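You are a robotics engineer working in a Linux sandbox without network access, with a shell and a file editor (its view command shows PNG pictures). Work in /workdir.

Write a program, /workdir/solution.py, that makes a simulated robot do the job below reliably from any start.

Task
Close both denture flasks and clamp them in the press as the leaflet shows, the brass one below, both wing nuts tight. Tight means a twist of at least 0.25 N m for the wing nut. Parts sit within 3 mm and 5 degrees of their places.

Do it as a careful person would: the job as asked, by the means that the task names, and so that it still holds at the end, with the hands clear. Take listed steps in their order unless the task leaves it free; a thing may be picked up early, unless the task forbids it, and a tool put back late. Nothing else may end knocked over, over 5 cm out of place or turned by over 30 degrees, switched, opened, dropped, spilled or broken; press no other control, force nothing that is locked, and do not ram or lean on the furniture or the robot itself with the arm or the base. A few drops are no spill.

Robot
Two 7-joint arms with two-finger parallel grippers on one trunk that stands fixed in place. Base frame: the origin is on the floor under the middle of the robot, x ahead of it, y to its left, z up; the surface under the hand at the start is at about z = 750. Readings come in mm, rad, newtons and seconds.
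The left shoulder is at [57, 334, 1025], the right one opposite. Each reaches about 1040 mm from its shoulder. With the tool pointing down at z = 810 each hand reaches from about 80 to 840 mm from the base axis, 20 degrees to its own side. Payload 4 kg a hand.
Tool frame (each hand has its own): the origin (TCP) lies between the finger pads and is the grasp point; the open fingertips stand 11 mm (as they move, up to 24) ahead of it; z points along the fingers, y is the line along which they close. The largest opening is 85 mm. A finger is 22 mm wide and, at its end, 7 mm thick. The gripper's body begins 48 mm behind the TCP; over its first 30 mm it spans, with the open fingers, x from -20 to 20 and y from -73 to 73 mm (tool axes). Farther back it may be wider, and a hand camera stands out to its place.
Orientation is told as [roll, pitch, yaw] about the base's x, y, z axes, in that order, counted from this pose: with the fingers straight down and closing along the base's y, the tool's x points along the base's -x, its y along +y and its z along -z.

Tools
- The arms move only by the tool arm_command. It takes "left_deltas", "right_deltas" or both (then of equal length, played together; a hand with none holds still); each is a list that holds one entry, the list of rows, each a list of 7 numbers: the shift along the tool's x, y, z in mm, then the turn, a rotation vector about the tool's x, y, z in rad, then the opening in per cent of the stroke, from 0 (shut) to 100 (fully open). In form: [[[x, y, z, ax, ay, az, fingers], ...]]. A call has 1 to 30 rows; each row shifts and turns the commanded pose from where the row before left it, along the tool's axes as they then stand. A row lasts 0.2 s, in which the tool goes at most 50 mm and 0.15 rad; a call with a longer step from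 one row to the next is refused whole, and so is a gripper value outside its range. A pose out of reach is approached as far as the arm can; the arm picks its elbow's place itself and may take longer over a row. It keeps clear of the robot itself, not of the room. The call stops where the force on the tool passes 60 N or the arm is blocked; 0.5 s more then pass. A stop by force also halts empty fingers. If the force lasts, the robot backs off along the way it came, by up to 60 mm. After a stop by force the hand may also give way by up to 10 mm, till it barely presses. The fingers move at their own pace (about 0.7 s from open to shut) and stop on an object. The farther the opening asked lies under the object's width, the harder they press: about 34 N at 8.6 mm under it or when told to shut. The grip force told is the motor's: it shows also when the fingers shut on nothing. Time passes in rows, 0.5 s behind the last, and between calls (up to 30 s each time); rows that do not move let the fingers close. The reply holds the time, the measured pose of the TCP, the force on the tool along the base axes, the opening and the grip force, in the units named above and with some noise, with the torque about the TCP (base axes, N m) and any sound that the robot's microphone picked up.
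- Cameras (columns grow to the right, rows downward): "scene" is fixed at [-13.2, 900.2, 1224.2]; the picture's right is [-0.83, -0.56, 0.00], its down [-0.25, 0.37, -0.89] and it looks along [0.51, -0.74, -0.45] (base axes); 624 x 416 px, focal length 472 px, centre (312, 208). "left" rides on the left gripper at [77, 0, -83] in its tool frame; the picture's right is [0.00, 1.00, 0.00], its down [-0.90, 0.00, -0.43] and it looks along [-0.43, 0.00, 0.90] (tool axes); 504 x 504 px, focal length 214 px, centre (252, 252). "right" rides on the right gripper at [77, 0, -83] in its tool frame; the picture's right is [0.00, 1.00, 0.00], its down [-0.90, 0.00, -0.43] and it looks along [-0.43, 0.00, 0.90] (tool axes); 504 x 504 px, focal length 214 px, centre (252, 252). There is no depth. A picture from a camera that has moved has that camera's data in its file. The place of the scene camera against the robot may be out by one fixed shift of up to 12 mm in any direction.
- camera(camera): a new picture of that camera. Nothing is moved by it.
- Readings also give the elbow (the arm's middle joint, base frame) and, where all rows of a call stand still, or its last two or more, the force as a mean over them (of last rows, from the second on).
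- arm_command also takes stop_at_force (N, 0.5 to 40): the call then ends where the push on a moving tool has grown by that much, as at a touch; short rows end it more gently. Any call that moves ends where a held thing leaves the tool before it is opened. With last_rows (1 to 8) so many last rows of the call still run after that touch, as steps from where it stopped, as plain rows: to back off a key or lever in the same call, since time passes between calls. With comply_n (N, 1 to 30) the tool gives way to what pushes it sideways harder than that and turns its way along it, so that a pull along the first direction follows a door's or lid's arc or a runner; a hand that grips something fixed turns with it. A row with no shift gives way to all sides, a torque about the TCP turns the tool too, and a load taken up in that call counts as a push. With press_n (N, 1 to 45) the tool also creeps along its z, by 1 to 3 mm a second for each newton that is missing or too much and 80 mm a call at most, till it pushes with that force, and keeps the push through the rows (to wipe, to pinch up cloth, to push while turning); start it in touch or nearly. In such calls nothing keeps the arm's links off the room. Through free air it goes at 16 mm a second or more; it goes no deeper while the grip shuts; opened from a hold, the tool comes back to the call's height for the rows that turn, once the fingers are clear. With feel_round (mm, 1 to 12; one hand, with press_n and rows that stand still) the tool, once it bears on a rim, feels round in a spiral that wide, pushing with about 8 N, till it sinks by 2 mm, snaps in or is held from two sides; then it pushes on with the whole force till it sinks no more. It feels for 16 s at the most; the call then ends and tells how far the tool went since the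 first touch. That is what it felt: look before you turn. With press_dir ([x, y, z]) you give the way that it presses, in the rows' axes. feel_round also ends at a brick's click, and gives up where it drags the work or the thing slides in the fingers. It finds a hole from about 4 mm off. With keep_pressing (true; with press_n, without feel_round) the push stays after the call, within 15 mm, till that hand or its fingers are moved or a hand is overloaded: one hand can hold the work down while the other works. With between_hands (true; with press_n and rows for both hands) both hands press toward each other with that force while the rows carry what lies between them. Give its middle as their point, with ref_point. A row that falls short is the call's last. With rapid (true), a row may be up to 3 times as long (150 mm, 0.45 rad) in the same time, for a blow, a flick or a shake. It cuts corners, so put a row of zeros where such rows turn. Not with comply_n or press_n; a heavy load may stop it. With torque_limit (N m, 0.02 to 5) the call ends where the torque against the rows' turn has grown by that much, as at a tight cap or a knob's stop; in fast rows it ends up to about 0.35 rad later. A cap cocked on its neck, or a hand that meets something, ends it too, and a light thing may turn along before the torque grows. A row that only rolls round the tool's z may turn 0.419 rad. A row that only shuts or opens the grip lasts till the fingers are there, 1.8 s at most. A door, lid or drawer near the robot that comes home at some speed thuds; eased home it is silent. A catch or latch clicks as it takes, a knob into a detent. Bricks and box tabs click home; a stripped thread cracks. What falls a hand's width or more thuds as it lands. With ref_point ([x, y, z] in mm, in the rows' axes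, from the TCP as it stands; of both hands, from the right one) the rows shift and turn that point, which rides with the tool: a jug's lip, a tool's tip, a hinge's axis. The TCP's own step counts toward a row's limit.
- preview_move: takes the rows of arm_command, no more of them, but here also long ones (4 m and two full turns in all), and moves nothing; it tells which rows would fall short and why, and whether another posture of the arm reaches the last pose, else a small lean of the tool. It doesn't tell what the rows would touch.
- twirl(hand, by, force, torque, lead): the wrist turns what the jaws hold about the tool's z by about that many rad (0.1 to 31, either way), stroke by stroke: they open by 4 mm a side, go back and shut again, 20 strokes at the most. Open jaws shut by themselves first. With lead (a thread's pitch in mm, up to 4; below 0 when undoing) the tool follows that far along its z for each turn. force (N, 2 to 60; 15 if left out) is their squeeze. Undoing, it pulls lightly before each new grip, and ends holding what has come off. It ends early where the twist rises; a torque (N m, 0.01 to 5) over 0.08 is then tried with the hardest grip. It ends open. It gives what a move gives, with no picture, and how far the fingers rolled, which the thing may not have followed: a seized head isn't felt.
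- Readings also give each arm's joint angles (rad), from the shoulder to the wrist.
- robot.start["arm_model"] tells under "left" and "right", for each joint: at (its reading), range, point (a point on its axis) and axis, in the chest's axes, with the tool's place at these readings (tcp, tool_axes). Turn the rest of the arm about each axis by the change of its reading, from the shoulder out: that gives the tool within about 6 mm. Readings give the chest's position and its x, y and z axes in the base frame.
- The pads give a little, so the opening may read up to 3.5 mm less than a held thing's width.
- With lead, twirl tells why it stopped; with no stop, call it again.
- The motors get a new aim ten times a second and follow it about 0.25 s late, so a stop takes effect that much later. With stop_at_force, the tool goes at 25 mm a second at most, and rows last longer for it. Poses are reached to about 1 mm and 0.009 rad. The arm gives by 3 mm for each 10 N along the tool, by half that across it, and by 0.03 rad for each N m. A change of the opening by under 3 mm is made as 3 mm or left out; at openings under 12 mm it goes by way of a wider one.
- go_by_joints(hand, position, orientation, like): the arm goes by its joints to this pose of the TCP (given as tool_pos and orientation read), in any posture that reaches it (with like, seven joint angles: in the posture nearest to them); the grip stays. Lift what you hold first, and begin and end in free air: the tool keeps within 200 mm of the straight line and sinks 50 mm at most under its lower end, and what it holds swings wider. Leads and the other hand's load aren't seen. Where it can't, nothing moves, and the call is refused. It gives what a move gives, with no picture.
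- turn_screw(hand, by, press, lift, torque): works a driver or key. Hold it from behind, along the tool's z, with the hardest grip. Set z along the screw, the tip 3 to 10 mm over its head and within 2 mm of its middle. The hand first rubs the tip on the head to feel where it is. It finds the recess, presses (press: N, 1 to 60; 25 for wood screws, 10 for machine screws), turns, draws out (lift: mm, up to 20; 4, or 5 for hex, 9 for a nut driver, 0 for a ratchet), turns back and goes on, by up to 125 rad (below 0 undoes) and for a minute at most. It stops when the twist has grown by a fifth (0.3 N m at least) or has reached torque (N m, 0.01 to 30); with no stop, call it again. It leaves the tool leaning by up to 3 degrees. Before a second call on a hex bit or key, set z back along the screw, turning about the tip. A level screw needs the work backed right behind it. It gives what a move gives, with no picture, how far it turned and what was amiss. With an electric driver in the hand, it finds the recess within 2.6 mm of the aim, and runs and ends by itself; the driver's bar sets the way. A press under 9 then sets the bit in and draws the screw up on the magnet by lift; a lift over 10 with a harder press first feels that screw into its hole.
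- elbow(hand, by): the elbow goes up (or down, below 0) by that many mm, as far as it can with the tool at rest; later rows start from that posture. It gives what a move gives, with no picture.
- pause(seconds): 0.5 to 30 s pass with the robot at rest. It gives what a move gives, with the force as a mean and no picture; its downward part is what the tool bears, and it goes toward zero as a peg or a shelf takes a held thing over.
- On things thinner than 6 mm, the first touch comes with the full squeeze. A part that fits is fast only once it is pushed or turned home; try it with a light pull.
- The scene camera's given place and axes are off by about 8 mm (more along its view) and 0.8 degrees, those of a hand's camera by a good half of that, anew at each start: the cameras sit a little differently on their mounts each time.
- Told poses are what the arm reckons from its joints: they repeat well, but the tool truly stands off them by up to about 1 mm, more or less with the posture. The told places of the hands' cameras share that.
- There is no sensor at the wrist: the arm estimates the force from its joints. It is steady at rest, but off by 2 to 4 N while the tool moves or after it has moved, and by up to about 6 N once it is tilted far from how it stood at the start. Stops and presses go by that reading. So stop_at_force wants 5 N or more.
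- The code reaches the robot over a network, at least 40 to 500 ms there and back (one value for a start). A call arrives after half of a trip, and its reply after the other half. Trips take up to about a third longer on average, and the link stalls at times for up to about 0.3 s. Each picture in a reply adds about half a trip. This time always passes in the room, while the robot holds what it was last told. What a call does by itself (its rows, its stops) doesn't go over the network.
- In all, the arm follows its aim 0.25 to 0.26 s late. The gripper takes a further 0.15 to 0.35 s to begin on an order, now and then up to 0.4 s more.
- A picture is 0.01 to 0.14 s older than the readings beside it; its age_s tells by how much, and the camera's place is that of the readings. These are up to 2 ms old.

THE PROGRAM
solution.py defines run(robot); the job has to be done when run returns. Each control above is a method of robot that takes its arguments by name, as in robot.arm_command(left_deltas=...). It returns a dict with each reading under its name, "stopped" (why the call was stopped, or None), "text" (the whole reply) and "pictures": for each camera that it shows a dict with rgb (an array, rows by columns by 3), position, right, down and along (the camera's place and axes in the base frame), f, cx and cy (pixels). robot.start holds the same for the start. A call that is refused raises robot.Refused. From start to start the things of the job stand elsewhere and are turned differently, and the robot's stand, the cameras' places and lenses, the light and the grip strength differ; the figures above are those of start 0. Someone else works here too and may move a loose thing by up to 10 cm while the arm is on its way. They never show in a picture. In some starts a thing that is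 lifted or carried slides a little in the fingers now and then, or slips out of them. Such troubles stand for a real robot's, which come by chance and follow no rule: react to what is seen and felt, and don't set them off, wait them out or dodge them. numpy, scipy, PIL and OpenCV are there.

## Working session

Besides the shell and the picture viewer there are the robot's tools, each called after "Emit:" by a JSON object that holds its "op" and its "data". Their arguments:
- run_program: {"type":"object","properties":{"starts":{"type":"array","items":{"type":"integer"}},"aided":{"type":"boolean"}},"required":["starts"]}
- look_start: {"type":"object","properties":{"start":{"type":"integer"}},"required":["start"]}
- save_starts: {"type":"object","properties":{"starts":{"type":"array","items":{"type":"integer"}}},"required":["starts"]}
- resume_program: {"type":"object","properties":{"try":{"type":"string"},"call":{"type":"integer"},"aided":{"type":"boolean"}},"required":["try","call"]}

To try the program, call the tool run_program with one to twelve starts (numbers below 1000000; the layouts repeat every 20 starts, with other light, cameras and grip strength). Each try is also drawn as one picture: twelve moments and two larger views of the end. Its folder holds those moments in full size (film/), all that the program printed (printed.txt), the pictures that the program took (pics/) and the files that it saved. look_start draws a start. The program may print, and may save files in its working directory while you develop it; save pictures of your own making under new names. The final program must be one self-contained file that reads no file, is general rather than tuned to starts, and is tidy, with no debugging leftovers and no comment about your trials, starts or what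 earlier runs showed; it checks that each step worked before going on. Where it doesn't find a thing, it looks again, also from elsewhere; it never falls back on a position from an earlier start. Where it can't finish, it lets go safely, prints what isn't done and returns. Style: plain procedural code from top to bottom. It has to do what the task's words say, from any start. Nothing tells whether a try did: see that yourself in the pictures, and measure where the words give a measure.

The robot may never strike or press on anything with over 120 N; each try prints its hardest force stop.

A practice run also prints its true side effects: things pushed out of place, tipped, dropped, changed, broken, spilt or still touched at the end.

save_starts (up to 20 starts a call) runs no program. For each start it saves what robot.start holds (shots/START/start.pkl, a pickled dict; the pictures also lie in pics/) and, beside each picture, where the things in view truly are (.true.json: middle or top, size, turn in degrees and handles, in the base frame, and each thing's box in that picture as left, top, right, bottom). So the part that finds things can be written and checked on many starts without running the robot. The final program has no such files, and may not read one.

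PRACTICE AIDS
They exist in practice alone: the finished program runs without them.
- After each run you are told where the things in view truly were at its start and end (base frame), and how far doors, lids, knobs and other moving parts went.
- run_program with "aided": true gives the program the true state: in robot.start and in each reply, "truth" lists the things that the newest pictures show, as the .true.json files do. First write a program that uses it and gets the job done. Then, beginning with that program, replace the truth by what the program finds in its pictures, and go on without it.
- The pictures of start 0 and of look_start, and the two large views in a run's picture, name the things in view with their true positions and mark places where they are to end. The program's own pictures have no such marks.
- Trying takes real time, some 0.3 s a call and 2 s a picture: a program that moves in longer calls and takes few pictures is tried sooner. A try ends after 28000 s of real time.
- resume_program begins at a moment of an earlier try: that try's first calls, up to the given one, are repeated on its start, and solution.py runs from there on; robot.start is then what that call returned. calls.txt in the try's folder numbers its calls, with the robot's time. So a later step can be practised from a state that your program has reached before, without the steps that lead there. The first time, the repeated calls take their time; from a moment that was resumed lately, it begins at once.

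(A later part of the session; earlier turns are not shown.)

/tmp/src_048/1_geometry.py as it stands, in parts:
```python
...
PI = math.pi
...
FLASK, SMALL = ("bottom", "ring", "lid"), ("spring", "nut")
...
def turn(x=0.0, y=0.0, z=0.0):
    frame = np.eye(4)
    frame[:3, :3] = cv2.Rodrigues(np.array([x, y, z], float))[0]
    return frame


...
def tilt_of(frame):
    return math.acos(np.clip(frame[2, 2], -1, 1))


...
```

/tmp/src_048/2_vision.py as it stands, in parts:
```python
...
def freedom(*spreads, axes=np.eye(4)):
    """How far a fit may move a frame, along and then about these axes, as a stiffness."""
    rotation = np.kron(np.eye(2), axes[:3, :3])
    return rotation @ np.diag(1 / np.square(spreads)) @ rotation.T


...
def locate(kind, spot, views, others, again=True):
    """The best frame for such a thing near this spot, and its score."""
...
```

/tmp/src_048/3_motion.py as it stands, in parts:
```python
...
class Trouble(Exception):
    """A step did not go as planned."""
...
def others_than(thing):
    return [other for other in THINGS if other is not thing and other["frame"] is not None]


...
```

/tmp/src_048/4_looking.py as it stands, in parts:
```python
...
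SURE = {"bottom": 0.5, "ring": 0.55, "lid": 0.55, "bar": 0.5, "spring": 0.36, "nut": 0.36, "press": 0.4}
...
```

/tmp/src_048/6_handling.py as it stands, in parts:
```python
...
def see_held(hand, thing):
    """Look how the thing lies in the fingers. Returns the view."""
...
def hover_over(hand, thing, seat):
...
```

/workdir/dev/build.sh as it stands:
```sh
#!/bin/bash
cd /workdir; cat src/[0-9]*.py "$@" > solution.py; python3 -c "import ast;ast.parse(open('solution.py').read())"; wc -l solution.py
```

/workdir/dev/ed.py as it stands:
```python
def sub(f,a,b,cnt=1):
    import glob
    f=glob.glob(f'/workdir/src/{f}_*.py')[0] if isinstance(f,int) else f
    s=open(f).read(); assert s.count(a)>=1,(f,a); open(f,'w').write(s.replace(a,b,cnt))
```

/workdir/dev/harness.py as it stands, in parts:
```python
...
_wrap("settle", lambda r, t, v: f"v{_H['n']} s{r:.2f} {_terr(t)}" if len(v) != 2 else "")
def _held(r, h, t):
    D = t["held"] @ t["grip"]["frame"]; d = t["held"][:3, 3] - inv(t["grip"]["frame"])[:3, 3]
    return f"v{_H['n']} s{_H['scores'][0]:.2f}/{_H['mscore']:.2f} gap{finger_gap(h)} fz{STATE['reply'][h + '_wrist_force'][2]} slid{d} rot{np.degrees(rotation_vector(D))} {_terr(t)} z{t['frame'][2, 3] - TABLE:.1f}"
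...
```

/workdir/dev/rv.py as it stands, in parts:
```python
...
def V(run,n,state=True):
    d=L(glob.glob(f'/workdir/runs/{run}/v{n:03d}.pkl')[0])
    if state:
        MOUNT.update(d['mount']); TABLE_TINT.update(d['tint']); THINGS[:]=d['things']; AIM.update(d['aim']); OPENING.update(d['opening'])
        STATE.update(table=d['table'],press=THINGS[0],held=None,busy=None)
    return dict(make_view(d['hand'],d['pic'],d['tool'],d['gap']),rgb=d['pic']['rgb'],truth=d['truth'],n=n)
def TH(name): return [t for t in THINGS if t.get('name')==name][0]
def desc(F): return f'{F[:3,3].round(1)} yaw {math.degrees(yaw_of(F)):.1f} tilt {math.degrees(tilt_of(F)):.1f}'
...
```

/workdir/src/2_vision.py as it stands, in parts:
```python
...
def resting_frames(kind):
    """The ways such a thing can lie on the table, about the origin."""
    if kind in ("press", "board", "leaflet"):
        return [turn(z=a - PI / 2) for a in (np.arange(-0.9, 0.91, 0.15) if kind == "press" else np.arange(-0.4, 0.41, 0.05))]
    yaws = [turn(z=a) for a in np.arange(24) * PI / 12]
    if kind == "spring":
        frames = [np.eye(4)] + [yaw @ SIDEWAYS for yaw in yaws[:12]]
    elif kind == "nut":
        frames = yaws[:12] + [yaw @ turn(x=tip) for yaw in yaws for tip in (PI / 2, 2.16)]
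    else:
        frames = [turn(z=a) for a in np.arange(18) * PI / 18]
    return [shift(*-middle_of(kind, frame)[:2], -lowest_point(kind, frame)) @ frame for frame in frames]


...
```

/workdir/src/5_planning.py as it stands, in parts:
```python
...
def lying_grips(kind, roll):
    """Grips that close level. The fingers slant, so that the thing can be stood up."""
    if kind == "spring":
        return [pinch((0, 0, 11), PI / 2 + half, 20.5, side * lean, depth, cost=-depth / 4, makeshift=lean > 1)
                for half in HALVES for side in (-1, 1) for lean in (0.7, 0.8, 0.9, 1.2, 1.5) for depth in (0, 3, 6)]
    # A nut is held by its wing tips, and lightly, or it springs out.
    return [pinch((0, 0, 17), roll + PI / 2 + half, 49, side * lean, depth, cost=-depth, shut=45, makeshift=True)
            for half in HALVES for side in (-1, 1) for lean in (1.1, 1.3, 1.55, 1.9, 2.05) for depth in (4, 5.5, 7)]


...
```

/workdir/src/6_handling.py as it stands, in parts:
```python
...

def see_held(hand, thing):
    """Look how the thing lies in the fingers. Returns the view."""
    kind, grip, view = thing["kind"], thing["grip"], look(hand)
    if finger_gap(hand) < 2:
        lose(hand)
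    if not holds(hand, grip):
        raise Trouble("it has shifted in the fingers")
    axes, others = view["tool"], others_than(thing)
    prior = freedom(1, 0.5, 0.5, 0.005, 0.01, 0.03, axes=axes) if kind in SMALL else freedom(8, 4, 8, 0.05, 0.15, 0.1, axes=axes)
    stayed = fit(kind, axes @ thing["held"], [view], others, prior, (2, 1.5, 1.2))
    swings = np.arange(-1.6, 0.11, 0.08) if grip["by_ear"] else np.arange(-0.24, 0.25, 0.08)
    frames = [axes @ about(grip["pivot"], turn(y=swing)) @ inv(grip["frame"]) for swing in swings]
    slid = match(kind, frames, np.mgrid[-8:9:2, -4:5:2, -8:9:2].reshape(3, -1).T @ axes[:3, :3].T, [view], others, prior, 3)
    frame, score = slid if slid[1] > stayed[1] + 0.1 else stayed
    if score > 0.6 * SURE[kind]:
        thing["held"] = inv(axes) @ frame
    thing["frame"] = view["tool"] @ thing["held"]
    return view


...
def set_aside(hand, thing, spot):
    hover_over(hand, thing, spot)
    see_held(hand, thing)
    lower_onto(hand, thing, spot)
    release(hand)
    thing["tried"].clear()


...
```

View /workdir/view/a.png

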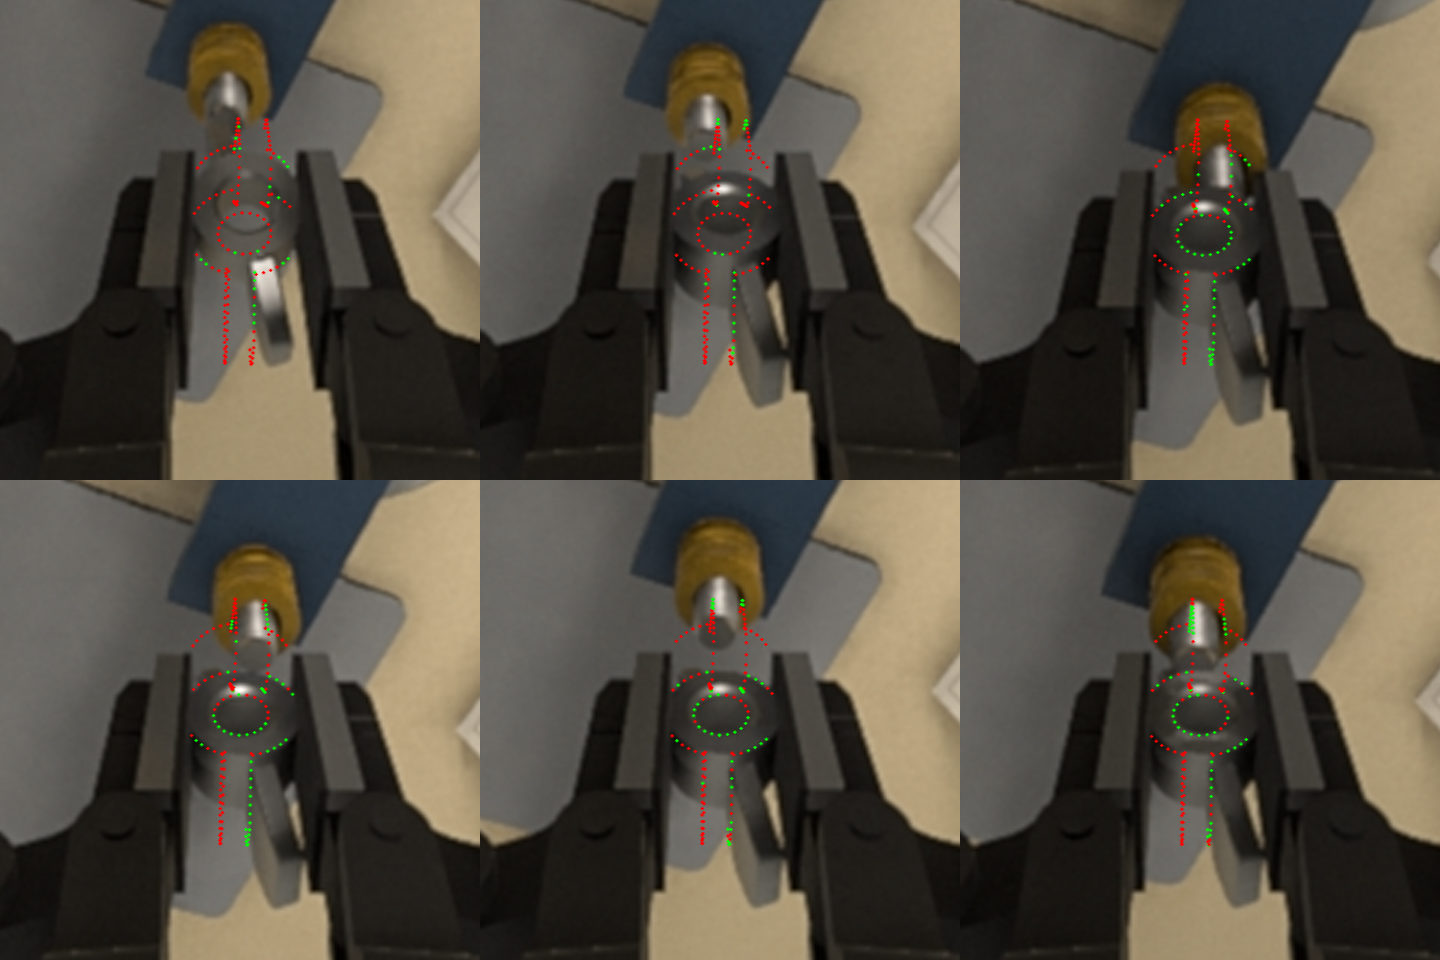

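```bash
cd /workdir; python3 - <<'E'
exec(open('/workdir/dev/ed.py').read())
sub(2,'frames = yaws[:12] + [yaw @ turn(x=tip) for yaw in yaws for tip in (PI / 2, 2.16)]',
 'frames = [yaw @ turn(x=tip) for yaw in yaws[:12] for tip in (0, PI / 2, -PI / 2, 2.16, -2.16, PI)]')
sub(5,'(1.1, 1.3, 1.55, 1.9, 2.05)','(1.1, 1.3, 1.55, 1.9, 2.05, 2.5)')
sub(6,'''    prior = freedom(1, 0.5, 0.5, 0.005, 0.01, 0.03, axes=axes) if kind in SMALL else freedom(8, 4, 8, 0.05, 0.15, 0.1, axes=axes)
''','''    roll = 0.002 if kind == "bar" else 0.05     # the pads hold the bar's flat sides square
    prior = freedom(*(1, 0.5, 0.5, 0.005, 0.01, 0.03) if kind in SMALL else (8, 4, 8, roll, 0.15, 0.1), axes=axes)
''')
E
cat > /tmp/a.py <<'E'
exec(open('/workdir/dev/rv.py').read())
import re
k=0
for f in sorted(glob.glob('/workdir/runs/04[49]*/log.txt')+glob.glob('/workdir/runs/03[78]*/log.txt'))[int(sys.argv[1])::2]:
    run=f.split('/')[-2]
    for m in re.finditer(r'inspect == (\w+ nut) v(\d+) ok.* t(\d+)/(\d+)',open(f).read()):
        n=int(m[2]); vs=[V(run,n-1),V(run,n)]; t=TH(m[1])
        tr=min((q for q in vs[1]['truth'] if 'nut' in q['name'] and q['centre'][2]<850),key=lambda q:norm(np.array(q['centre'][:2])-vs[1]['tool'][:2,3]))
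        spot=np.array(tr['centre'][:2])+(1.3,-0.8)
        F,s=locate('nut',spot,vs,others_than(t)); k+=1
        if abs(math.degrees(tilt_of(F))-tr['tilt'])>15 or tr['tilt']>130: print(run,n,desc(F),round(s,2),tr['centre'],tr['tilt'],flush=True)
print(k)
E
(python3 /tmp/a.py 0 & python3 /tmp/a.py 1; wait)
```

```text
037_start40 99 [436.  319.5 775.2] yaw 90.7 tilt 174.6 0.58 [435.0, 319.0, 771.0] 0
038_start54 90 [408.9 411.5 775.2] yaw 111.2 tilt 172.5 0.58 [409.0, 412.0, 771.0] 0
038_start59 94 [667.7 285.1 775.1] yaw 104.0 tilt 171.0 0.65 [667.0, 286.0, 771.0] 0
30
049_start63 107 [ 418.1 -285.4  775.2] yaw 94.2 tilt 169.5 0.52 [418.0, -282.0, 767.0] 167
049_start65 103 [410.8 232.6 775.1] yaw 55.9 tilt 169.5 0.68 [411.0, 232.0, 771.0] 0
049_start67 85 [347.2 293.8 775.1] yaw 57.4 tilt 168.7 0.61 [347.0, 295.0, 771.0] 0
51
```

```bash
cd /workdir; python3 - <<'E'
exec(open('/workdir/dev/ed.py').read())
sub(2,'frames = [yaw @ turn(x=tip) for yaw in yaws[:12] for tip in (0, PI / 2, -PI / 2, 2.16, -2.16, PI)]','frames = yaws[:12] + [yaw @ turn(x=tip) for yaw in yaws for tip in (PI / 2, 2.16)]')
sub(5,'(1.1, 1.3, 1.55, 1.9, 2.05, 2.5)','(1.1, 1.3, 1.55, 1.9, 2.05)')
E
cat > dev/stats.py <<'E'
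import re,glob,sys,collections,numpy as np
S=collections.defaultdict(list)
for f in sorted(sum([glob.glob(f'/workdir/runs/{p}*/log.txt') for p in sys.argv[1:]],[])):
    kind=None
    for l in open(f):
        m=re.search(r'inspect == (?:\w+ )?(\w+) v(\d+) ok s([\d.]+)',l)
        if m: kind=m[1]; S['inspect '+kind].append((float(m[3]),f[14:25],m[2]))
        m=re.search(r'see_held v(\d+) s([\d.]+)/([\d.]+)',l)
        if m: S['held '+kind].append((max(float(m[2]),float(m[3])),f[14:25],m[1]))
        m=re.search(r'settle v(\d+) s([\d.]+)',l)
        if m: S['settle '+kind].append((float(m[2]),f[14:25],m[1]))
        m=re.search(r'tighten \w+ nut \w+ m([\d.]+)',l)
        if m: S['tighten'].append((float(m[1]),f[14:25],''))
        m=re.search(r'find_press.* s\[(.*?)\]',l)
        if m: S['press'].append((min(eval(m[1])),f[14:25],''))
for k in sorted(S):
    v=sorted(S[k]); u=[]
    for x in v:
        if all(x[1]!=y[1] for y in u): u.append(x)
    print(k,len(v),'med',v[len(v)//2][0],' '.join(f'{a}@{b[:3]}_{b[9:]}:{c}' for a,b,c in u[:4]))
E
python3 dev/stats.py 036 037 038 044 049
```

```text
held bar 126 med 0.75 0.62@044_61:116 0.62@044_70:62 0.64@037_44:62 0.67@038_52:70
held bottom 197 med 0.71 0.58@037_43:39 0.58@037_44:40 0.58@049_62:39 0.6@036_25:42
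held lid 218 med 0.78 0.61@049_71:32 0.64@037_48:32 0.64@044_73:52 0.65@036_7/:32
held nut 260 med 0.51 0.18@049_63:110 0.24@038_52:107 0.3@049_68:101 0.36@049_69:82
held ring 190 med 0.72 0.49@044_75:64 0.53@049_64:48 0.59@037_44:48 0.6@037_43:26
held spring 169 med 0.66 0.32@037_44:82 0.34@036_7/:75 0.34@049_63:75 0.38@038_52:93
inspect bar 39 med 0.71 0.14@038_52:82 0.47@049_67:57 0.5@036_7/:57 0.5@049_62:74
inspect bottom 71 med 0.78 0.38@036_25:40 0.41@038_54:36 0.42@038_52:40 0.42@038_53:62
inspect lid 82 med 0.81 0.52@038_53:82 0.57@049_63:50 0.57@049_68:33 0.6@044_61:69
inspect nut 92 med 0.57 0.45@049_63:107 0.49@036_36:99 0.5@037_40:89 0.51@037_43:87
inspect ring 68 med 0.75 0.39@037_40:22 0.42@044_73:22 0.43@049_63:22 0.45@049_65:22
inspect spring 61 med 0.76 0.46@038_54:76 0.46@049_62:99 0.48@044_75:95 0.5@044_55:80
press 32 med 0.79 0.73@037_43: 0.74@037_44: 0.75@036_36: 0.75@036_7/:
settle bar 67 med 0.75 0.63@049_71:68 0.65@044_61:117 0.65@049_62:75 0.66@049_64:60
settle bottom 133 med 0.77 0.51@044_70:39 0.6@037_43:41 0.61@044_73:37 0.64@049_71:43
settle lid 140 med 0.81 0.72@049_63:51 0.73@049_66:60 0.74@049_62:72 0.75@036_25:59
settle nut 76 med 0.58 0.45@049_63:108 0.49@036_36:84 0.49@037_40:90 0.5@036_7/:79
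settle ring 129 med 0.73 0.58@049_64:50 0.61@044_70:50 0.62@037_44:50 0.63@044_75:67
settle spring 114 med 0.68 0.46@049_71:88 0.48@036_25:73 0.48@036_36:76 0.48@049_62:100
tighten 128 med 0.51 0.39@049_64: 0.4@037_44: 0.41@036_7/: 0.42@037_43:
```

```bash
cd /workdir; python3 - <<'E'
exec(open('/workdir/dev/ed.py').read())
sub(6,'def see_held(hand, thing):','def see_held(hand, thing, strict=True):')
sub(6,'''    if score > 0.6 * SURE[kind]:
        thing["held"] = inv(axes) @ frame
''','''    if score > 0.6 * SURE[kind]:
        thing["held"] = inv(axes) @ frame
    elif strict:
        raise Trouble("it has turned in the fingers")
''')
sub(6,'''    hover_over(hand, thing, spot)
    see_held(hand, thing)
''','''    hover_over(hand, thing, spot)
    see_held(hand, thing, strict=False)
''')
sub('/workdir/dev/harness.py','def _held(r, h, t):','def _held(r, h, t, **k):')
E
dev/build.sh dev/harness.py; grep -h "ELBOW" runs/04[49]*/log.txt | wc -l; grep -c "ELBOW" runs/04[49]*/log.txt | grep -v ":0"; grep -h "heard" runs/04[49]*/log.txt | cut -c7- | sort | uniq -c; grep -h "stop {} " runs/04[49]*/log.txt | cut -c7- | sed 's/row [0-9]*//' | cut -c1-90| sort | uniq -c; grep -h "TROUBLE" runs/04[49]*/log.txt | cut -c7- | sed 's/ v[0-9].*//;s/^ //' | sort | uniq -c; grep -h "tighten\|twist_nut" runs/049_start69/log.txt | cut -c1-120
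```

```text
1788 solution.py
2
runs/044_start61/log.txt:2
      4     heard thud
      1     stop {} stopped in  (left hand): the held thing left the tool; the commanded pose is n
     13    stop {} stopped in  (left hand): the held thing left the tool; the commanded pose is no
      6    stop {} stopped in  (right hand): the held thing left the tool; the commanded pose is n
      1 TROUBLE it does not go into its place
      2 TROUBLE it does not lie right
      2 TROUBLE it has been moved
     20 TROUBLE it has slipped out of the fingers
      3 TROUBLE it is stuck
      4 TROUBLE right hand out of reach, approached as far as the arm can
      1 TROUBLE the alloy lid could not be put in place
      2 TROUBLE the grip missed
     14 TROUBLE there is no clear way
[663] twist_nut False Mz-0.17 gap20.4 F[-3.8, -5.2, -0.9] 
[853] twist_nut False Mz-0.13 gap20.7 F[-2.7, -3.8, -1.0] 
[998] twist_nut False Mz0.08 gap20.7 F[3.6, -0.7, -1.4] 
[1013] twist_nut False Mz0.06 gap20.7 F[1.8, -2.4, -0.6] 
[1018] tighten second nut False m0.51 z923.65 (938,-72) (938,-57) 
[1044] twist_nut False Mz0.2 gap20.7 F[0.1, -0.2, -0.4] 
[1060] twist_nut True Mz-0.02 gap20.7 F[-0.6, -1.4, -0.8] 
[1064] tighten first nut False m0.49 z923.77 (937,31) (938,-57) 
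[1088] twist_nut True Mz-0.14 gap20.7 F[-0.6, -1.5, -0.7] 
[1092] tighten second nut True m0.56 z923.44 (937,31) (937,96) 
[1111] twist_nut True Mz-0.14 gap20.7 F[-0.1, 0.6, -0.4] 
[1115] tighten first nut True m0.51 z923.63 (937,15) (937,96) 
```

```bash
cd /workdir; grep -B2 -A1 "ELBOW" runs/044_start61/log.txt | cut -c1-160; grep -h "out of reach" runs/04[49]*/log.txt | cut -c1-200
```

```text
[550] settle v70 s0.80 err[ 0.8  0.9 -0.3] y-0 t10/10 
[561] see_held v71 s0.72/0.72 gap18.1 fz-0.8 slid[0.4 0.4 0.4] rot[ 0.5  1.1 -0.3] err[ 0.5  1.1 -0.3] y0 t9/10 z128.8 
[569]    ELBOW [208.2, -395.0, 1412.8]
[569] TROUBLE right hand out of reach, approached as far as the arm can v71 ['set_in_press', 'hover_over', 'travel', 'go_clear', 'move', 'command']
[570]    ELBOW [204.8, -394.0, 1413.9]
[570] TROUBLE right hand out of reach, approached as far as the arm can v71 ['hover_over', 'travel', 'rest', 'go_clear', 'move', 'command']
[416] TROUBLE right hand out of reach, approached as far as the arm can v54 ['set_in_press', 'hover_over', 'travel', 'go_clear', 'move', 'command']
[569] TROUBLE right hand out of reach, approached as far as the arm can v71 ['set_in_press', 'hover_over', 'travel', 'go_clear', 'move', 'command']
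[570] TROUBLE right hand out of reach, approached as far as the arm can v71 ['hover_over', 'travel', 'rest', 'go_clear', 'move', 'command']
[876] TROUBLE right hand out of reach, approached as far as the arm can v98 ['set_aside', 'hover_over', 'travel', 'go_clear', 'move', 'command']
```

Emit:
{"op": "run_program", "data": {"starts": [74,76,77,78,79,80,93,95,90,81,82,83], "aided": true}}

```text
start 74: the program ran to its end; ended at 841 s after 318 calls; force stops 0; side effects: none; picture: runs/050_start74/film.png
truly, at the start (base frame, mm): flask press middle [583.0, 55.0, 843.0], turned -90.0 degrees; brass flask bottom middle [424.0, 103.0, 770.0], turned -9.0 degrees; brass flask ring middle [681.0, 408.0, 774.0], turned 81.0 degrees; brass flask lid middle [580.0, 241.0, 766.0], turned -32.0 degrees; alloy flask bottom middle [347.0, -121.0, 778.0], turned 5.0 degrees; alloy flask ring middle [485.0, -116.0, 775.0], turned -91.0 degrees; alloy flask lid middle [615.0, -301.0, 766.0], turned -103.0 degrees; pressure bar middle [372.0, -286.0, 768.0], turned -97.0 degrees; press spring middle [638.0, 534.0, 761.0], turned 97.0 degrees; press spring middle [369.0, 503.0, 760.0], turned -176.0 degrees; wing nut middle [409.0, 412.0, 771.0], turned 112.0 degrees; wing nut middle [344.0, -4.0, 763.0], turned 151.0 degrees; left flask board middle [505.0, 340.0, 760.0], turned -90.0 degrees; right flask board middle [508.0, -193.0, 758.0], turned -92.0 degrees; flask press leaflet middle [797.0, 48.0, 883.0], turned -89.0 degrees
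truly, at the end (base frame, mm): flask press middle [583.0, 55.0, 843.0], turned -90.0 degrees; brass flask bottom middle [584.0, 55.0, 786.0], turned -90.0 degrees; brass flask ring middle [583.0, 55.0, 807.0], turned -90.0 degrees; brass flask lid middle [583.0, 55.0, 826.0], turned -90.0 degrees; alloy flask bottom middle [583.0, 55.0, 848.0], turned -90.0 degrees; alloy flask ring middle [584.0, 55.0, 869.0], turned -90.0 degrees; alloy flask lid middle [583.0, 55.0, 888.0], turned -90.0 degrees; pressure bar middle [583.0, 55.0, 896.0], turned 90.0 degrees; press spring middle [583.0, 120.0, 913.0], turned 95.0 degrees; press spring middle [369.0, 503.0, 760.0], turned -176.0 degrees; wing nut middle [409.0, 412.0, 771.0], turned 112.0 degrees; wing nut middle [344.0, -4.0, 763.0], turned 151.0 degrees; left flask board middle [505.0, 340.0, 760.0], turned -90.0 degrees; right flask board middle [508.0, -193.0, 758.0], turned -92.0 degrees
Stopped: the second spring was not found. Not done: second spring, first nut, second nut, tightening

start 76: the program ran to its end; ended at 1207 s after 504 calls; force stops 0; side effects: none; picture: runs/050_start76/film.png
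truly, at the start (base frame, mm): flask press middle [489.0, 108.0, 843.0], turned -100.0 degrees; brass flask bottom middle [373.0, 443.0, 778.0], turned -100.0 degrees; brass flask ring middle [518.0, 485.0, 775.0], turned -14.0 degrees; brass flask lid middle [455.0, 322.0, 766.0], turned 89.0 degrees; alloy flask bottom middle [295.0, -1.0, 776.0], turned 141.0 degrees; alloy flask ring middle [521.0, -59.0, 775.0], turned 93.0 degrees; alloy flask lid middle [413.0, -213.0, 766.0], turned 162.0 degrees; pressure bar middle [274.0, -231.0, 768.0], turned -89.0 degrees; press spring middle [301.0, 174.0, 761.0], turned -120.0 degrees; press spring middle [382.0, 590.0, 761.0], turned -92.0 degrees; wing nut middle [198.0, 434.0, 763.0], turned -40.0 degrees; wing nut middle [368.0, 137.0, 763.0], turned 96.0 degrees; right flask board middle [405.0, -160.0, 758.0], turned -90.0 degrees; left flask board middle [405.0, 390.0, 760.0], turned -90.0 degrees; flask press leaflet middle [727.0, 115.0, 883.0], turned -91.0 degrees
truly, at the end (base frame, mm): flask press middle [488.0, 108.0, 843.0], turned -100.0 degrees; brass flask bottom middle [489.0, 108.0, 786.0], turned -100.0 degrees; brass flask ring middle [489.0, 108.0, 807.0], turned -100.0 degrees; brass flask lid middle [490.0, 107.0, 826.0], turned 80.0 degrees; alloy flask bottom middle [489.0, 108.0, 848.0], turned -100.0 degrees; alloy flask ring middle [489.0, 107.0, 869.0], turned 80.0 degrees; alloy flask lid middle [489.0, 107.0, 888.0], turned -100.0 degrees; pressure bar middle [489.0, 108.0, 896.0], turned 80.0 degrees; press spring middle [500.0, 172.0, 913.0], turned -132.0 degrees; press spring middle [477.0, 42.0, 912.0], turned -107.0 degrees; wing nut middle [500.0, 173.0, 937.0], turned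 -135.0 degrees; wing nut middle [477.0, 43.0, 936.0], turned 56.0 degrees; left flask board middle [405.0, 390.0, 760.0], turned -90.0 degrees; right flask board middle [405.0, -160.0, 758.0], turned -90.0 degrees
second spring: it has slipped out of the fingers
second nut: it has slipped out of the fingers
Both flasks are clamped in the press and both nuts are tight.

start 77: the program ran to its end; ended at 1289 s after 477 calls; force stops 0; side effects: none; picture: runs/050_start77/film.png
truly, at the start (base frame, mm): flask press middle [458.0, 117.0, 843.0], turned -102.0 degrees; brass flask bottom middle [406.0, 564.0, 777.0], turned -68.0 degrees; brass flask ring middle [587.0, 490.0, 773.0], turned -68.0 degrees; brass flask lid middle [282.0, 180.0, 758.0], turned 13.0 degrees; alloy flask bottom middle [276.0, -31.0, 778.0], turned 70.0 degrees; alloy flask ring middle [536.0, -112.0, 775.0], turned -178.0 degrees; alloy flask lid middle [490.0, -305.0, 765.0], turned 135.0 degrees; pressure bar middle [422.0, -78.0, 764.0], turned 67.0 degrees; press spring middle [502.0, 351.0, 769.0], turned -152.0 degrees; press spring middle [318.0, 438.0, 769.0], turned -107.0 degrees; wing nut middle [305.0, 79.0, 763.0], turned -176.0 degrees; wing nut middle [244.0, 389.0, 771.0], turned -148.0 degrees; left flask board middle [401.0, 419.0, 760.0], turned -90.0 degrees; right flask board middle [407.0, -148.0, 758.0], turned -95.0 degrees; flask press leaflet middle [719.0, 118.0, 883.0], turned -90.0 degrees
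truly, at the end (base frame, mm): flask press middle [458.0, 117.0, 843.0], turned -102.0 degrees; brass flask bottom middle [458.0, 117.0, 786.0], turned -102.0 degrees; brass flask ring middle [459.0, 117.0, 807.0], turned -102.0 degrees; brass flask lid middle [458.0, 117.0, 826.0], turned -102.0 degrees; alloy flask bottom middle [458.0, 117.0, 848.0], turned -102.0 degrees; alloy flask ring middle [457.0, 117.0, 869.0], turned -102.0 degrees; alloy flask lid middle [458.0, 118.0, 888.0], turned -102.0 degrees; pressure bar middle [458.0, 117.0, 896.0], turned 78.0 degrees; press spring middle [472.0, 181.0, 913.0], turned -155.0 degrees; press spring middle [444.0, 53.0, 913.0], turned -113.0 degrees; wing nut middle [471.0, 182.0, 937.0], turned 173.0 degrees; wing nut middle [444.0, 53.0, 937.0], turned -139.0 degrees; left flask board middle [401.0, 419.0, 760.0], turned -90.0 degrees; right flask board middle [407.0, -148.0, 758.0], turned -95.0 degrees; flask press leaflet middle [719.0, 118.0, 883.0], turned -90.0 degrees
second nut: it has slipped out of the fingers
second nut: it has slipped out of the fingers
Both flasks are clamped in the press and both nuts are tight.

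start 78: the program ran to its end; ended at 1038 s after 443 calls; force stops 0; side effects: none; picture: runs/050_start78/film.png
truly, at the start (base frame, mm): flask press middle [477.0, 53.0, 843.0], turned -114.0 degrees; brass flask bottom middle [288.0, 438.0, 778.0], turned 13.0 degrees; brass flask ring middle [467.0, 461.0, 775.0], turned -13.0 degrees; brass flask lid middle [479.0, 260.0, 766.0], turned -9.0 degrees; alloy flask bottom middle [301.0, -196.0, 778.0], turned 74.0 degrees; alloy flask ring middle [505.0, -160.0, 775.0], turned 12.0 degrees; alloy flask lid middle [559.0, -317.0, 765.0], turned -50.0 degrees; pressure bar middle [398.0, -368.0, 763.0], turned 48.0 degrees; press spring middle [400.0, 286.0, 769.0], turned 132.0 degrees; press spring middle [273.0, 56.0, 761.0], turned -114.0 degrees; wing nut middle [338.0, 57.0, 763.0], turned -107.0 degrees; wing nut middle [300.0, 204.0, 760.0], turned -10.0 degrees; left flask board middle [408.0, 358.0, 760.0], turned -95.0 degrees; right flask board middle [390.0, -224.0, 758.0], turned -90.0 degrees; flask press leaflet middle [740.0, 31.0, 883.0], turned -97.0 degrees
truly, at the end (base frame, mm): flask press middle [477.0, 53.0, 843.0], turned -114.0 degrees; brass flask bottom middle [477.0, 53.0, 786.0], turned -115.0 degrees; brass flask ring middle [477.0, 53.0, 807.0], turned -115.0 degrees; brass flask lid middle [477.0, 53.0, 826.0], turned 66.0 degrees; alloy flask bottom middle [478.0, 54.0, 848.0], turned -114.0 degrees; alloy flask ring middle [478.0, 53.0, 869.0], turned 66.0 degrees; alloy flask lid middle [477.0, 52.0, 888.0], turned -114.0 degrees; pressure bar middle [477.0, 53.0, 896.0], turned 66.0 degrees; press spring middle [504.0, 113.0, 913.0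], turned 114.0 degrees; press spring middle [450.0, -8.0, 913.0], turned -126.0 degrees; wing nut middle [504.0, 113.0, 937.0], turned 6.0 degrees; wing nut middle [450.0, -7.0, 937.0], turned 19.0 degrees; left flask board middle [408.0, 358.0, 760.0], turned -95.0 degrees; right flask board middle [390.0, -224.0, 758.0], turned -90.0 degrees
Both flasks are clamped in the press and both nuts are tight.

start 79: the program ran to its end; ended at 1465 s after 507 calls; force stops 0; side effects: none; picture: runs/050_start79/film.png
truly, at the start (base frame, mm): flask press middle [591.0, 62.0, 843.0], turned -77.0 degrees; brass flask bottom middle [458.0, 528.0, 775.0], turned 127.0 degrees; brass flask ring middle [616.0, 535.0, 773.0], turned -17.0 degrees; brass flask lid middle [430.0, 127.0, 758.0], turned 170.0 degrees; alloy flask bottom middle [445.0, -162.0, 778.0], turned 30.0 degrees; alloy flask ring middle [633.0, -142.0, 775.0], turned -53.0 degrees; alloy flask lid middle [695.0, -303.0, 766.0], turned 46.0 degrees; pressure bar middle [431.0, -363.0, 764.0], turned -62.0 degrees; press spring middle [372.0, 413.0, 761.0], turned 103.0 degrees; press spring middle [462.0, -29.0, 761.0], turned 126.0 degrees; wing nut middle [667.0, 286.0, 771.0], turned 105.0 degrees; wing nut middle [552.0, 235.0, 771.0], turned -99.0 degrees; right flask board middle [563.0, -234.0, 758.0], turned -88.0 degrees; left flask board middle [567.0, 368.0, 760.0], turned -88.0 degrees
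truly, at the end (base frame, mm): flask press middle [591.0, 62.0, 843.0], turned -77.0 degrees; brass flask bottom middle [590.0, 62.0, 786.0], turned -77.0 degrees; brass flask ring middle [591.0, 62.0, 807.0], turned -78.0 degrees; brass flask lid middle [591.0, 62.0, 826.0], turned -77.0 degrees; alloy flask bottom middle [591.0, 62.0, 848.0], turned -77.0 degrees; alloy flask ring middle [591.0, 62.0, 869.0], turned -77.0 degrees; alloy flask lid middle [591.0, 62.0, 888.0], turned 103.0 degrees; pressure bar middle [591.0, 62.0, 896.0], turned -77.0 degrees; press spring middle [576.0, 127.0, 912.0], turned 87.0 degrees; press spring middle [606.0, -2.0, 913.0], turned 113.0 degrees; wing nut middle [576.0, 126.0, 936.0], turned 90.0 degrees; wing nut middle [606.0, -2.0, 937.0], turned -128.0 degrees; left flask board middle [567.0, 368.0, 760.0], turned -88.0 degrees; right flask board middle [563.0, -234.0, 758.0], turned -88.0 degrees
Both flasks are clamped in the press and both nuts are tight.

start 80: the program ran to its end; ended at 1086 s after 460 calls; force stops 0; side effects: none; picture: runs/050_start80/film.png
truly, at the start (base frame, mm): flask press middle [455.0, 115.0, 843.0], turned -90.0 degrees; brass flask bottom middle [318.0, 453.0, 778.0], turned -89.0 degrees; brass flask ring middle [574.0, 505.0, 772.0], turned -12.0 degrees; brass flask lid middle [461.0, 314.0, 766.0], turned 17.0 degrees; alloy flask bottom middle [295.0, 126.0, 770.0], turned -40.0 degrees; alloy flask ring middle [279.0, -65.0, 775.0], turned -4.0 degrees; alloy flask lid middle [524.0, -237.0, 766.0], turned -108.0 degrees; pressure bar middle [314.0, -260.0, 770.0], turned 114.0 degrees; press spring middle [380.0, 562.0, 761.0], turned 32.0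 degrees; press spring middle [566.0, 44.0, 761.0], turned 133.0 degrees; wing nut middle [297.0, 557.0, 759.0], turned 12.0 degrees; wing nut middle [363.0, 246.0, 771.0], turned -69.0 degrees; right flask board middle [412.0, -157.0, 758.0], turned -94.0 degrees; left flask board middle [403.0, 384.0, 760.0], turned -89.0 degrees; flask press leaflet middle [739.0, 102.0, 883.0], turned -91.0 degrees
truly, at the end (base frame, mm): flask press middle [455.0, 115.0, 843.0], turned -90.0 degrees; brass flask bottom middle [456.0, 115.0, 786.0], turned -90.0 degrees; brass flask ring middle [456.0, 115.0, 807.0], turned -90.0 degrees; brass flask lid middle [456.0, 114.0, 826.0], turned 90.0 degrees; alloy flask bottom middle [455.0, 114.0, 848.0], turned -90.0 degrees; alloy flask ring middle [455.0, 115.0, 869.0], turned -90.0 degrees; alloy flask lid middle [455.0, 114.0, 888.0], turned -90.0 degrees; pressure bar middle [456.0, 114.0, 896.0], turned -90.0 degrees; press spring middle [455.0, 48.0, 913.0], turned 30.0 degrees; press spring middle [455.0, 180.0, 913.0], turned 137.0 degrees; wing nut middle [455.0, 49.0, 937.0], turned 124.0 degrees; wing nut middle [455.0, 181.0, 937.0], turned 13.0 degrees; left flask board middle [403.0, 384.0, 760.0], turned -89.0 degrees; right flask board middle [412.0, -157.0, 758.0], turned -94.0 degrees
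Both flasks are clamped in the press and both nuts are tight.

start 93: the program ran to its end; ended at 1849 s after 696 calls; force stops 0; side effects: none; picture: runs/050_start93/film.png
truly, at the start (base frame, mm): flask press middle [591.0, 84.0, 843.0], turned -87.0 degrees; brass flask bottom middle [463.0, 481.0, 778.0], turned 83.0 degrees; brass flask ring middle [657.0, 557.0, 772.0], turned -74.0 degrees; brass flask lid middle [589.0, 274.0, 766.0], turned -2.0 degrees; alloy flask bottom middle [444.0, -123.0, 778.0], turned -91.0 degrees; alloy flask ring middle [598.0, -116.0, 775.0], turned -71.0 degrees; alloy flask lid middle [552.0, -352.0, 764.0], turned 148.0 degrees; pressure bar middle [371.0, -288.0, 764.0], turned -79.0 degrees; press spring middle [709.0, 357.0, 769.0], turned 142.0 degrees; press spring middle [447.0, 127.0, 761.0], turned -119.0 degrees; wing nut middle [366.0, 359.0, 763.0], turned 65.0 degrees; wing nut middle [464.0, 79.0, 763.0], turned -170.0 degrees; right flask board middle [527.0, -194.0, 758.0], turned -91.0 degrees; left flask board middle [555.0, 390.0, 760.0], turned -90.0 degrees
truly, at the end (base frame, mm): flask press middle [591.0, 84.0, 843.0], turned -87.0 degrees; brass flask bottom middle [591.0, 84.0, 786.0], turned -87.0 degrees; brass flask ring middle [592.0, 84.0, 807.0], turned 93.0 degrees; brass flask lid middle [591.0, 84.0, 826.0], turned 92.0 degrees; alloy flask bottom middle [592.0, 85.0, 848.0], turned -87.0 degrees; alloy flask ring middle [591.0, 85.0, 869.0], turned 93.0 degrees; alloy flask lid middle [591.0, 85.0, 888.0], turned -87.0 degrees; pressure bar middle [591.0, 84.0, 896.0], turned 93.0 degrees; press spring middle [595.0, 17.0, 914.0], turned 155.0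 degrees; press spring middle [588.0, 150.0, 912.0], turned -103.0 degrees; wing nut middle [595.0, 18.0, 938.0], turned 1.0 degrees; wing nut middle [588.0, 150.0, 936.0], turned 127.0 degrees; left flask board middle [555.0, 390.0, 760.0], turned -90.0 degrees; right flask board middle [527.0, -194.0, 758.0], turned -91.0 degrees
brass bottom: it has slipped out of the fingers
brass bottom: it has slipped out of the fingers
brass bottom: the grip missed
brass bottom: the grip missed
second nut: it is stuck
Both flasks are clamped in the press and both nuts are tight.

start 95: the program ran to its end; ended at 1097 s after 448 calls; force stops 0; side effects: none; picture: runs/050_start95/film.png
truly, at the start (base frame, mm): flask press middle [585.0, 22.0, 843.0], turned -100.0 degrees; brass flask bottom middle [419.0, 284.0, 778.0], turned -88.0 degrees; brass flask ring middle [638.0, 337.0, 775.0], turned -95.0 degrees; brass flask lid middle [603.0, 205.0, 766.0], turned 80.0 degrees; alloy flask bottom middle [352.0, -108.0, 777.0], turned -34.0 degrees; alloy flask ring middle [576.0, -193.0, 775.0], turned -91.0 degrees; alloy flask lid middle [595.0, -413.0, 765.0], turned 149.0 degrees; pressure bar middle [434.0, -358.0, 771.0], turned 134.0 degrees; press spring middle [393.0, 0.0, 761.0], turned -130.0 degrees; press spring middle [403.0, 451.0, 760.0], turned 5.0 degrees; wing nut middle [375.0, 90.0, 763.0], turned 65.0 degrees; wing nut middle [323.0, 249.0, 763.0], turned -90.0 degrees; right flask board middle [491.0, -262.0, 758.0], turned -91.0 degrees; left flask board middle [505.0, 290.0, 760.0], turned -90.0 degrees; flask press leaflet middle [817.0, 26.0, 883.0], turned -87.0 degrees
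truly, at the end (base frame, mm): flask press middle [585.0, 22.0, 843.0], turned -100.0 degrees; brass flask bottom middle [585.0, 21.0, 786.0], turned -100.0 degrees; brass flask ring middle [585.0, 21.0, 807.0], turned -100.0 degrees; brass flask lid middle [586.0, 22.0, 826.0], turned 80.0 degrees; alloy flask bottom middle [585.0, 21.0, 848.0], turned -99.0 degrees; alloy flask ring middle [586.0, 22.0, 869.0], turned -100.0 degrees; alloy flask lid middle [585.0, 22.0, 888.0], turned -100.0 degrees; pressure bar middle [585.0, 21.0, 896.0], turned -100.0 degrees; press spring middle [596.0, 86.0, 913.0], turned -145.0 degrees; press spring middle [574.0, -44.0, 913.0], turned -149.0 degrees; wing nut middle [596.0, 87.0, 937.0], turned -158.0 degrees; wing nut middle [573.0, -43.0, 937.0], turned -79.0 degrees; right flask board middle [491.0, -262.0, 758.0], turned -91.0 degrees; left flask board middle [505.0, 290.0, 760.0], turned -90.0 degrees
second spring: it has slipped out of the fingers
Both flasks are clamped in the press and both nuts are tight.

start 90: the program ran to its end; ended at 1130 s after 445 calls; force stops 0; side effects: none; picture: runs/050_start90/film.png
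truly, at the start (base frame, mm): flask press middle [482.0, 50.0, 843.0], turned -92.0 degrees; brass flask bottom middle [284.0, 428.0, 778.0], turned -103.0 degrees; brass flask ring middle [514.0, 450.0, 773.0], turned -13.0 degrees; brass flask lid middle [476.0, 252.0, 766.0], turned 158.0 degrees; alloy flask bottom middle [299.0, -98.0, 778.0], turned 82.0 degrees; alloy flask ring middle [492.0, -156.0, 775.0], turned -94.0 degrees; alloy flask lid middle [545.0, -365.0, 766.0], turned 14.0 degrees; pressure bar middle [350.0, -372.0, 762.0], turned -143.0 degrees; press spring middle [344.0, 231.0, 769.0], turned -141.0 degrees; press spring middle [320.0, 141.0, 761.0], turned -102.0 degrees; wing nut middle [297.0, 203.0, 771.0], turned 81.0 degrees; wing nut middle [346.0, 7.0, 763.0], turned 21.0 degrees; flask press leaflet middle [697.0, 73.0, 883.0], turned -92.0 degrees; left flask board middle [373.0, 317.0, 760.0], turned -90.0 degrees; right flask board middle [404.0, -220.0, 758.0], turned -94.0 degrees
truly, at the end (base frame, mm): flask press middle [483.0, 50.0, 843.0], turned -92.0 degrees; brass flask bottom middle [483.0, 50.0, 786.0], turned -92.0 degrees; brass flask ring middle [483.0, 50.0, 807.0], turned -92.0 degrees; brass flask lid middle [483.0, 50.0, 826.0], turned -92.0 degrees; alloy flask bottom middle [483.0, 50.0, 848.0], turned -92.0 degrees; alloy flask ring middle [483.0, 51.0, 869.0], turned -92.0 degrees; alloy flask lid middle [483.0, 51.0, 888.0], turned 88.0 degrees; pressure bar middle [483.0, 50.0, 896.0], turned -92.0 degrees; press spring middle [485.0, 116.0, 913.0], turned -145.0 degrees; press spring middle [480.0, -16.0, 913.0], turned -107.0 degrees; wing nut middle [485.0, 116.0, 937.0], turned 113.0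 degrees; wing nut middle [480.0, -16.0, 936.0], turned 94.0 degrees; right flask board middle [404.0, -220.0, 758.0], turned -94.0 degrees; left flask board middle [373.0, 317.0, 760.0], turned -90.0 degrees
alloy bottom: it has slipped out of the fingers
Both flasks are clamped in the press and both nuts are tight.

start 81: the program ran to its end; ended at 1137 s after 470 calls; force stops 0; side effects: none; picture: runs/050_start81/film.png
truly, at the start (base frame, mm): flask press middle [516.0, 95.0, 843.0], turned -85.0 degrees; brass flask bottom middle [314.0, 481.0, 778.0], turned 165.0 degrees; brass flask ring middle [522.0, 508.0, 775.0], turned 38.0 degrees; brass flask lid middle [528.0, 271.0, 766.0], turned 90.0 degrees; alloy flask bottom middle [307.0, -132.0, 778.0], turned -170.0 degrees; alloy flask ring middle [521.0, -155.0, 775.0], turned -156.0 degrees; alloy flask lid middle [502.0, -336.0, 766.0], turned -66.0 degrees; pressure bar middle [329.0, -341.0, 766.0], turned -108.0 degrees; press spring middle [408.0, 229.0, 760.0], turned 175.0 degrees; press spring middle [348.0, 58.0, 761.0], turned -125.0 degrees; wing nut middle [362.0, 352.0, 771.0], turned -170.0 degrees; wing nut middle [327.0, 213.0, 763.0], turned -59.0 degrees; right flask board middle [458.0, -196.0, 758.0], turned -87.0 degrees; flask press leaflet middle [757.0, 139.0, 883.0], turned -88.0 degrees; left flask board middle [455.0, 390.0, 760.0], turned -90.0 degrees
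truly, at the end (base frame, mm): flask press middle [516.0, 95.0, 843.0], turned -85.0 degrees; brass flask bottom middle [516.0, 95.0, 786.0], turned -85.0 degrees; brass flask ring middle [517.0, 95.0, 807.0], turned -85.0 degrees; brass flask lid middle [517.0, 96.0, 826.0], turned 95.0 degrees; alloy flask bottom middle [517.0, 95.0, 848.0], turned -85.0 degrees; alloy flask ring middle [516.0, 95.0, 869.0], turned 95.0 degrees; alloy flask lid middle [516.0, 95.0, 888.0], turned 95.0 degrees; pressure bar middle [516.0, 96.0, 896.0], turned -84.0 degrees; press spring middle [522.0, 30.0, 913.0], turned 170.0 degrees; press spring middle [509.0, 160.0, 913.0], turned -127.0 degrees; wing nut middle [509.0, 161.0, 937.0], turned -171.0 degrees; wing nut middle [522.0, 30.0, 937.0], turned 17.0 degrees; left flask board middle [455.0, 390.0, 760.0], turned -90.0 degrees; right flask board middle [458.0, -196.0, 758.0], turned -87.0 degrees
alloy bottom: it has slipped out of the fingers
Both flasks are clamped in the press and both nuts are tight.

start 82: the program ran to its end; ended at 1471 s after 549 calls; force stops 0; side effects: none; picture: runs/050_start82/film.png
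truly, at the start (base frame, mm): flask press middle [588.0, 64.0, 843.0], turned -99.0 degrees; brass flask bottom middle [332.0, 472.0, 778.0], turned -167.0 degrees; brass flask ring middle [571.0, 419.0, 775.0], turned -94.0 degrees; brass flask lid middle [570.0, 278.0, 766.0], turned -94.0 degrees; alloy flask bottom middle [381.0, -170.0, 778.0], turned 58.0 degrees; alloy flask ring middle [571.0, -119.0, 775.0], turned -34.0 degrees; alloy flask lid middle [586.0, -288.0, 766.0], turned 175.0 degrees; pressure bar middle [389.0, -338.0, 767.0], turned 81.0 degrees; press spring middle [746.0, 407.0, 761.0], turned 39.0 degrees; press spring middle [579.0, 182.0, 760.0], turned 170.0 degrees; wing nut middle [445.0, 121.0, 763.0], turned 85.0 degrees; wing nut middle [445.0, 31.0, 763.0], turned 112.0 degrees; left flask board middle [482.0, 355.0, 760.0], turned -94.0 degrees; right flask board middle [505.0, -210.0, 758.0], turned -90.0 degrees; flask press leaflet middle [834.0, 95.0, 883.0], turned -79.0 degrees
truly, at the end (base frame, mm): flask press middle [588.0, 64.0, 843.0], turned -99.0 degrees; brass flask bottom middle [588.0, 64.0, 786.0], turned -99.0 degrees; brass flask ring middle [589.0, 64.0, 807.0], turned -99.0 degrees; brass flask lid middle [589.0, 64.0, 826.0], turned -99.0 degrees; alloy flask bottom middle [589.0, 64.0, 848.0], turned -99.0 degrees; alloy flask ring middle [588.0, 63.0, 869.0], turned -99.0 degrees; alloy flask lid middle [588.0, 63.0, 888.0], turned -99.0 degrees; pressure bar middle [588.0, 64.0, 896.0], turned 81.0 degrees; press spring middle [598.0, 129.0, 912.0], turned 46.0 degrees; press spring middle [577.0, -3.0, 914.0], turned -39.0 degrees; wing nut middle [577.0, -1.0, 938.0], turned -114.0 degrees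; wing nut middle [598.0, 129.0, 936.0], turned -29.0 degrees; left flask board middle [482.0, 355.0, 760.0], turned -94.0 degrees; right flask board middle [505.0, -210.0, 758.0], turned -90.0 degrees
alloy lid: it has slipped out of the fingers
bar: it has slipped out of the fingers
second nut: it is stuck
Both flasks are clamped in the press and both nuts are tight.

start 83: the program ran to its end; ended at 1009 s after 432 calls; force stops 0; side effects: none; picture: runs/050_start83/film.png
truly, at the start (base frame, mm): flask press middle [443.0, 113.0, 843.0], turned -91.0 degrees; brass flask bottom middle [277.0, 523.0, 778.0], turned 38.0 degrees; brass flask ring middle [589.0, 470.0, 772.0], turned -22.0 degrees; brass flask lid middle [499.0, 320.0, 766.0], turned -90.0 degrees; alloy flask bottom middle [297.0, -65.0, 778.0], turned 15.0 degrees; alloy flask ring middle [472.0, -113.0, 775.0], turned 105.0 degrees; alloy flask lid middle [539.0, -292.0, 765.0], turned -60.0 degrees; pressure bar middle [399.0, -291.0, 763.0], turned 93.0 degrees; press spring middle [332.0, 216.0, 761.0], turned -87.0 degrees; press spring middle [320.0, 53.0, 761.0], turned 10.0 degrees; wing nut middle [332.0, 162.0, 763.0], turned 101.0 degrees; wing nut middle [422.0, 583.0, 763.0], turned -84.0 degrees; right flask board middle [400.0, -145.0, 758.0], turned -91.0 degrees; left flask board middle [405.0, 390.0, 760.0], turned -90.0 degrees; flask press leaflet middle [729.0, 132.0, 883.0], turned -92.0 degrees
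truly, at the end (base frame, mm): flask press middle [443.0, 113.0, 843.0], turned -91.0 degrees; brass flask bottom middle [443.0, 112.0, 786.0], turned -92.0 degrees; brass flask ring middle [444.0, 112.0, 807.0], turned -92.0 degrees; brass flask lid middle [444.0, 112.0, 826.0], turned -91.0 degrees; alloy flask bottom middle [444.0, 112.0, 848.0], turned -91.0 degrees; alloy flask ring middle [444.0, 112.0, 869.0], turned 88.0 degrees; alloy flask lid middle [444.0, 112.0, 888.0], turned -92.0 degrees; pressure bar middle [444.0, 112.0, 896.0], turned -91.0 degrees; press spring middle [441.0, 46.0, 912.0], turned -102.0 degrees; press spring middle [445.0, 178.0, 913.0], turned 11.0 degrees; wing nut middle [442.0, 47.0, 936.0], turned 56.0 degrees; wing nut middle [445.0, 179.0, 937.0], turned 106.0 degrees; left flask board middle [405.0, 390.0, 760.0], turned -90.0 degrees; right flask board middle [400.0, -145.0, 758.0], turned -91.0 degrees; flask press leaflet middle [729.0, 132.0, 883.0], turned -92.0 degrees
Both flasks are clamped in the press and both nuts are tight.
```

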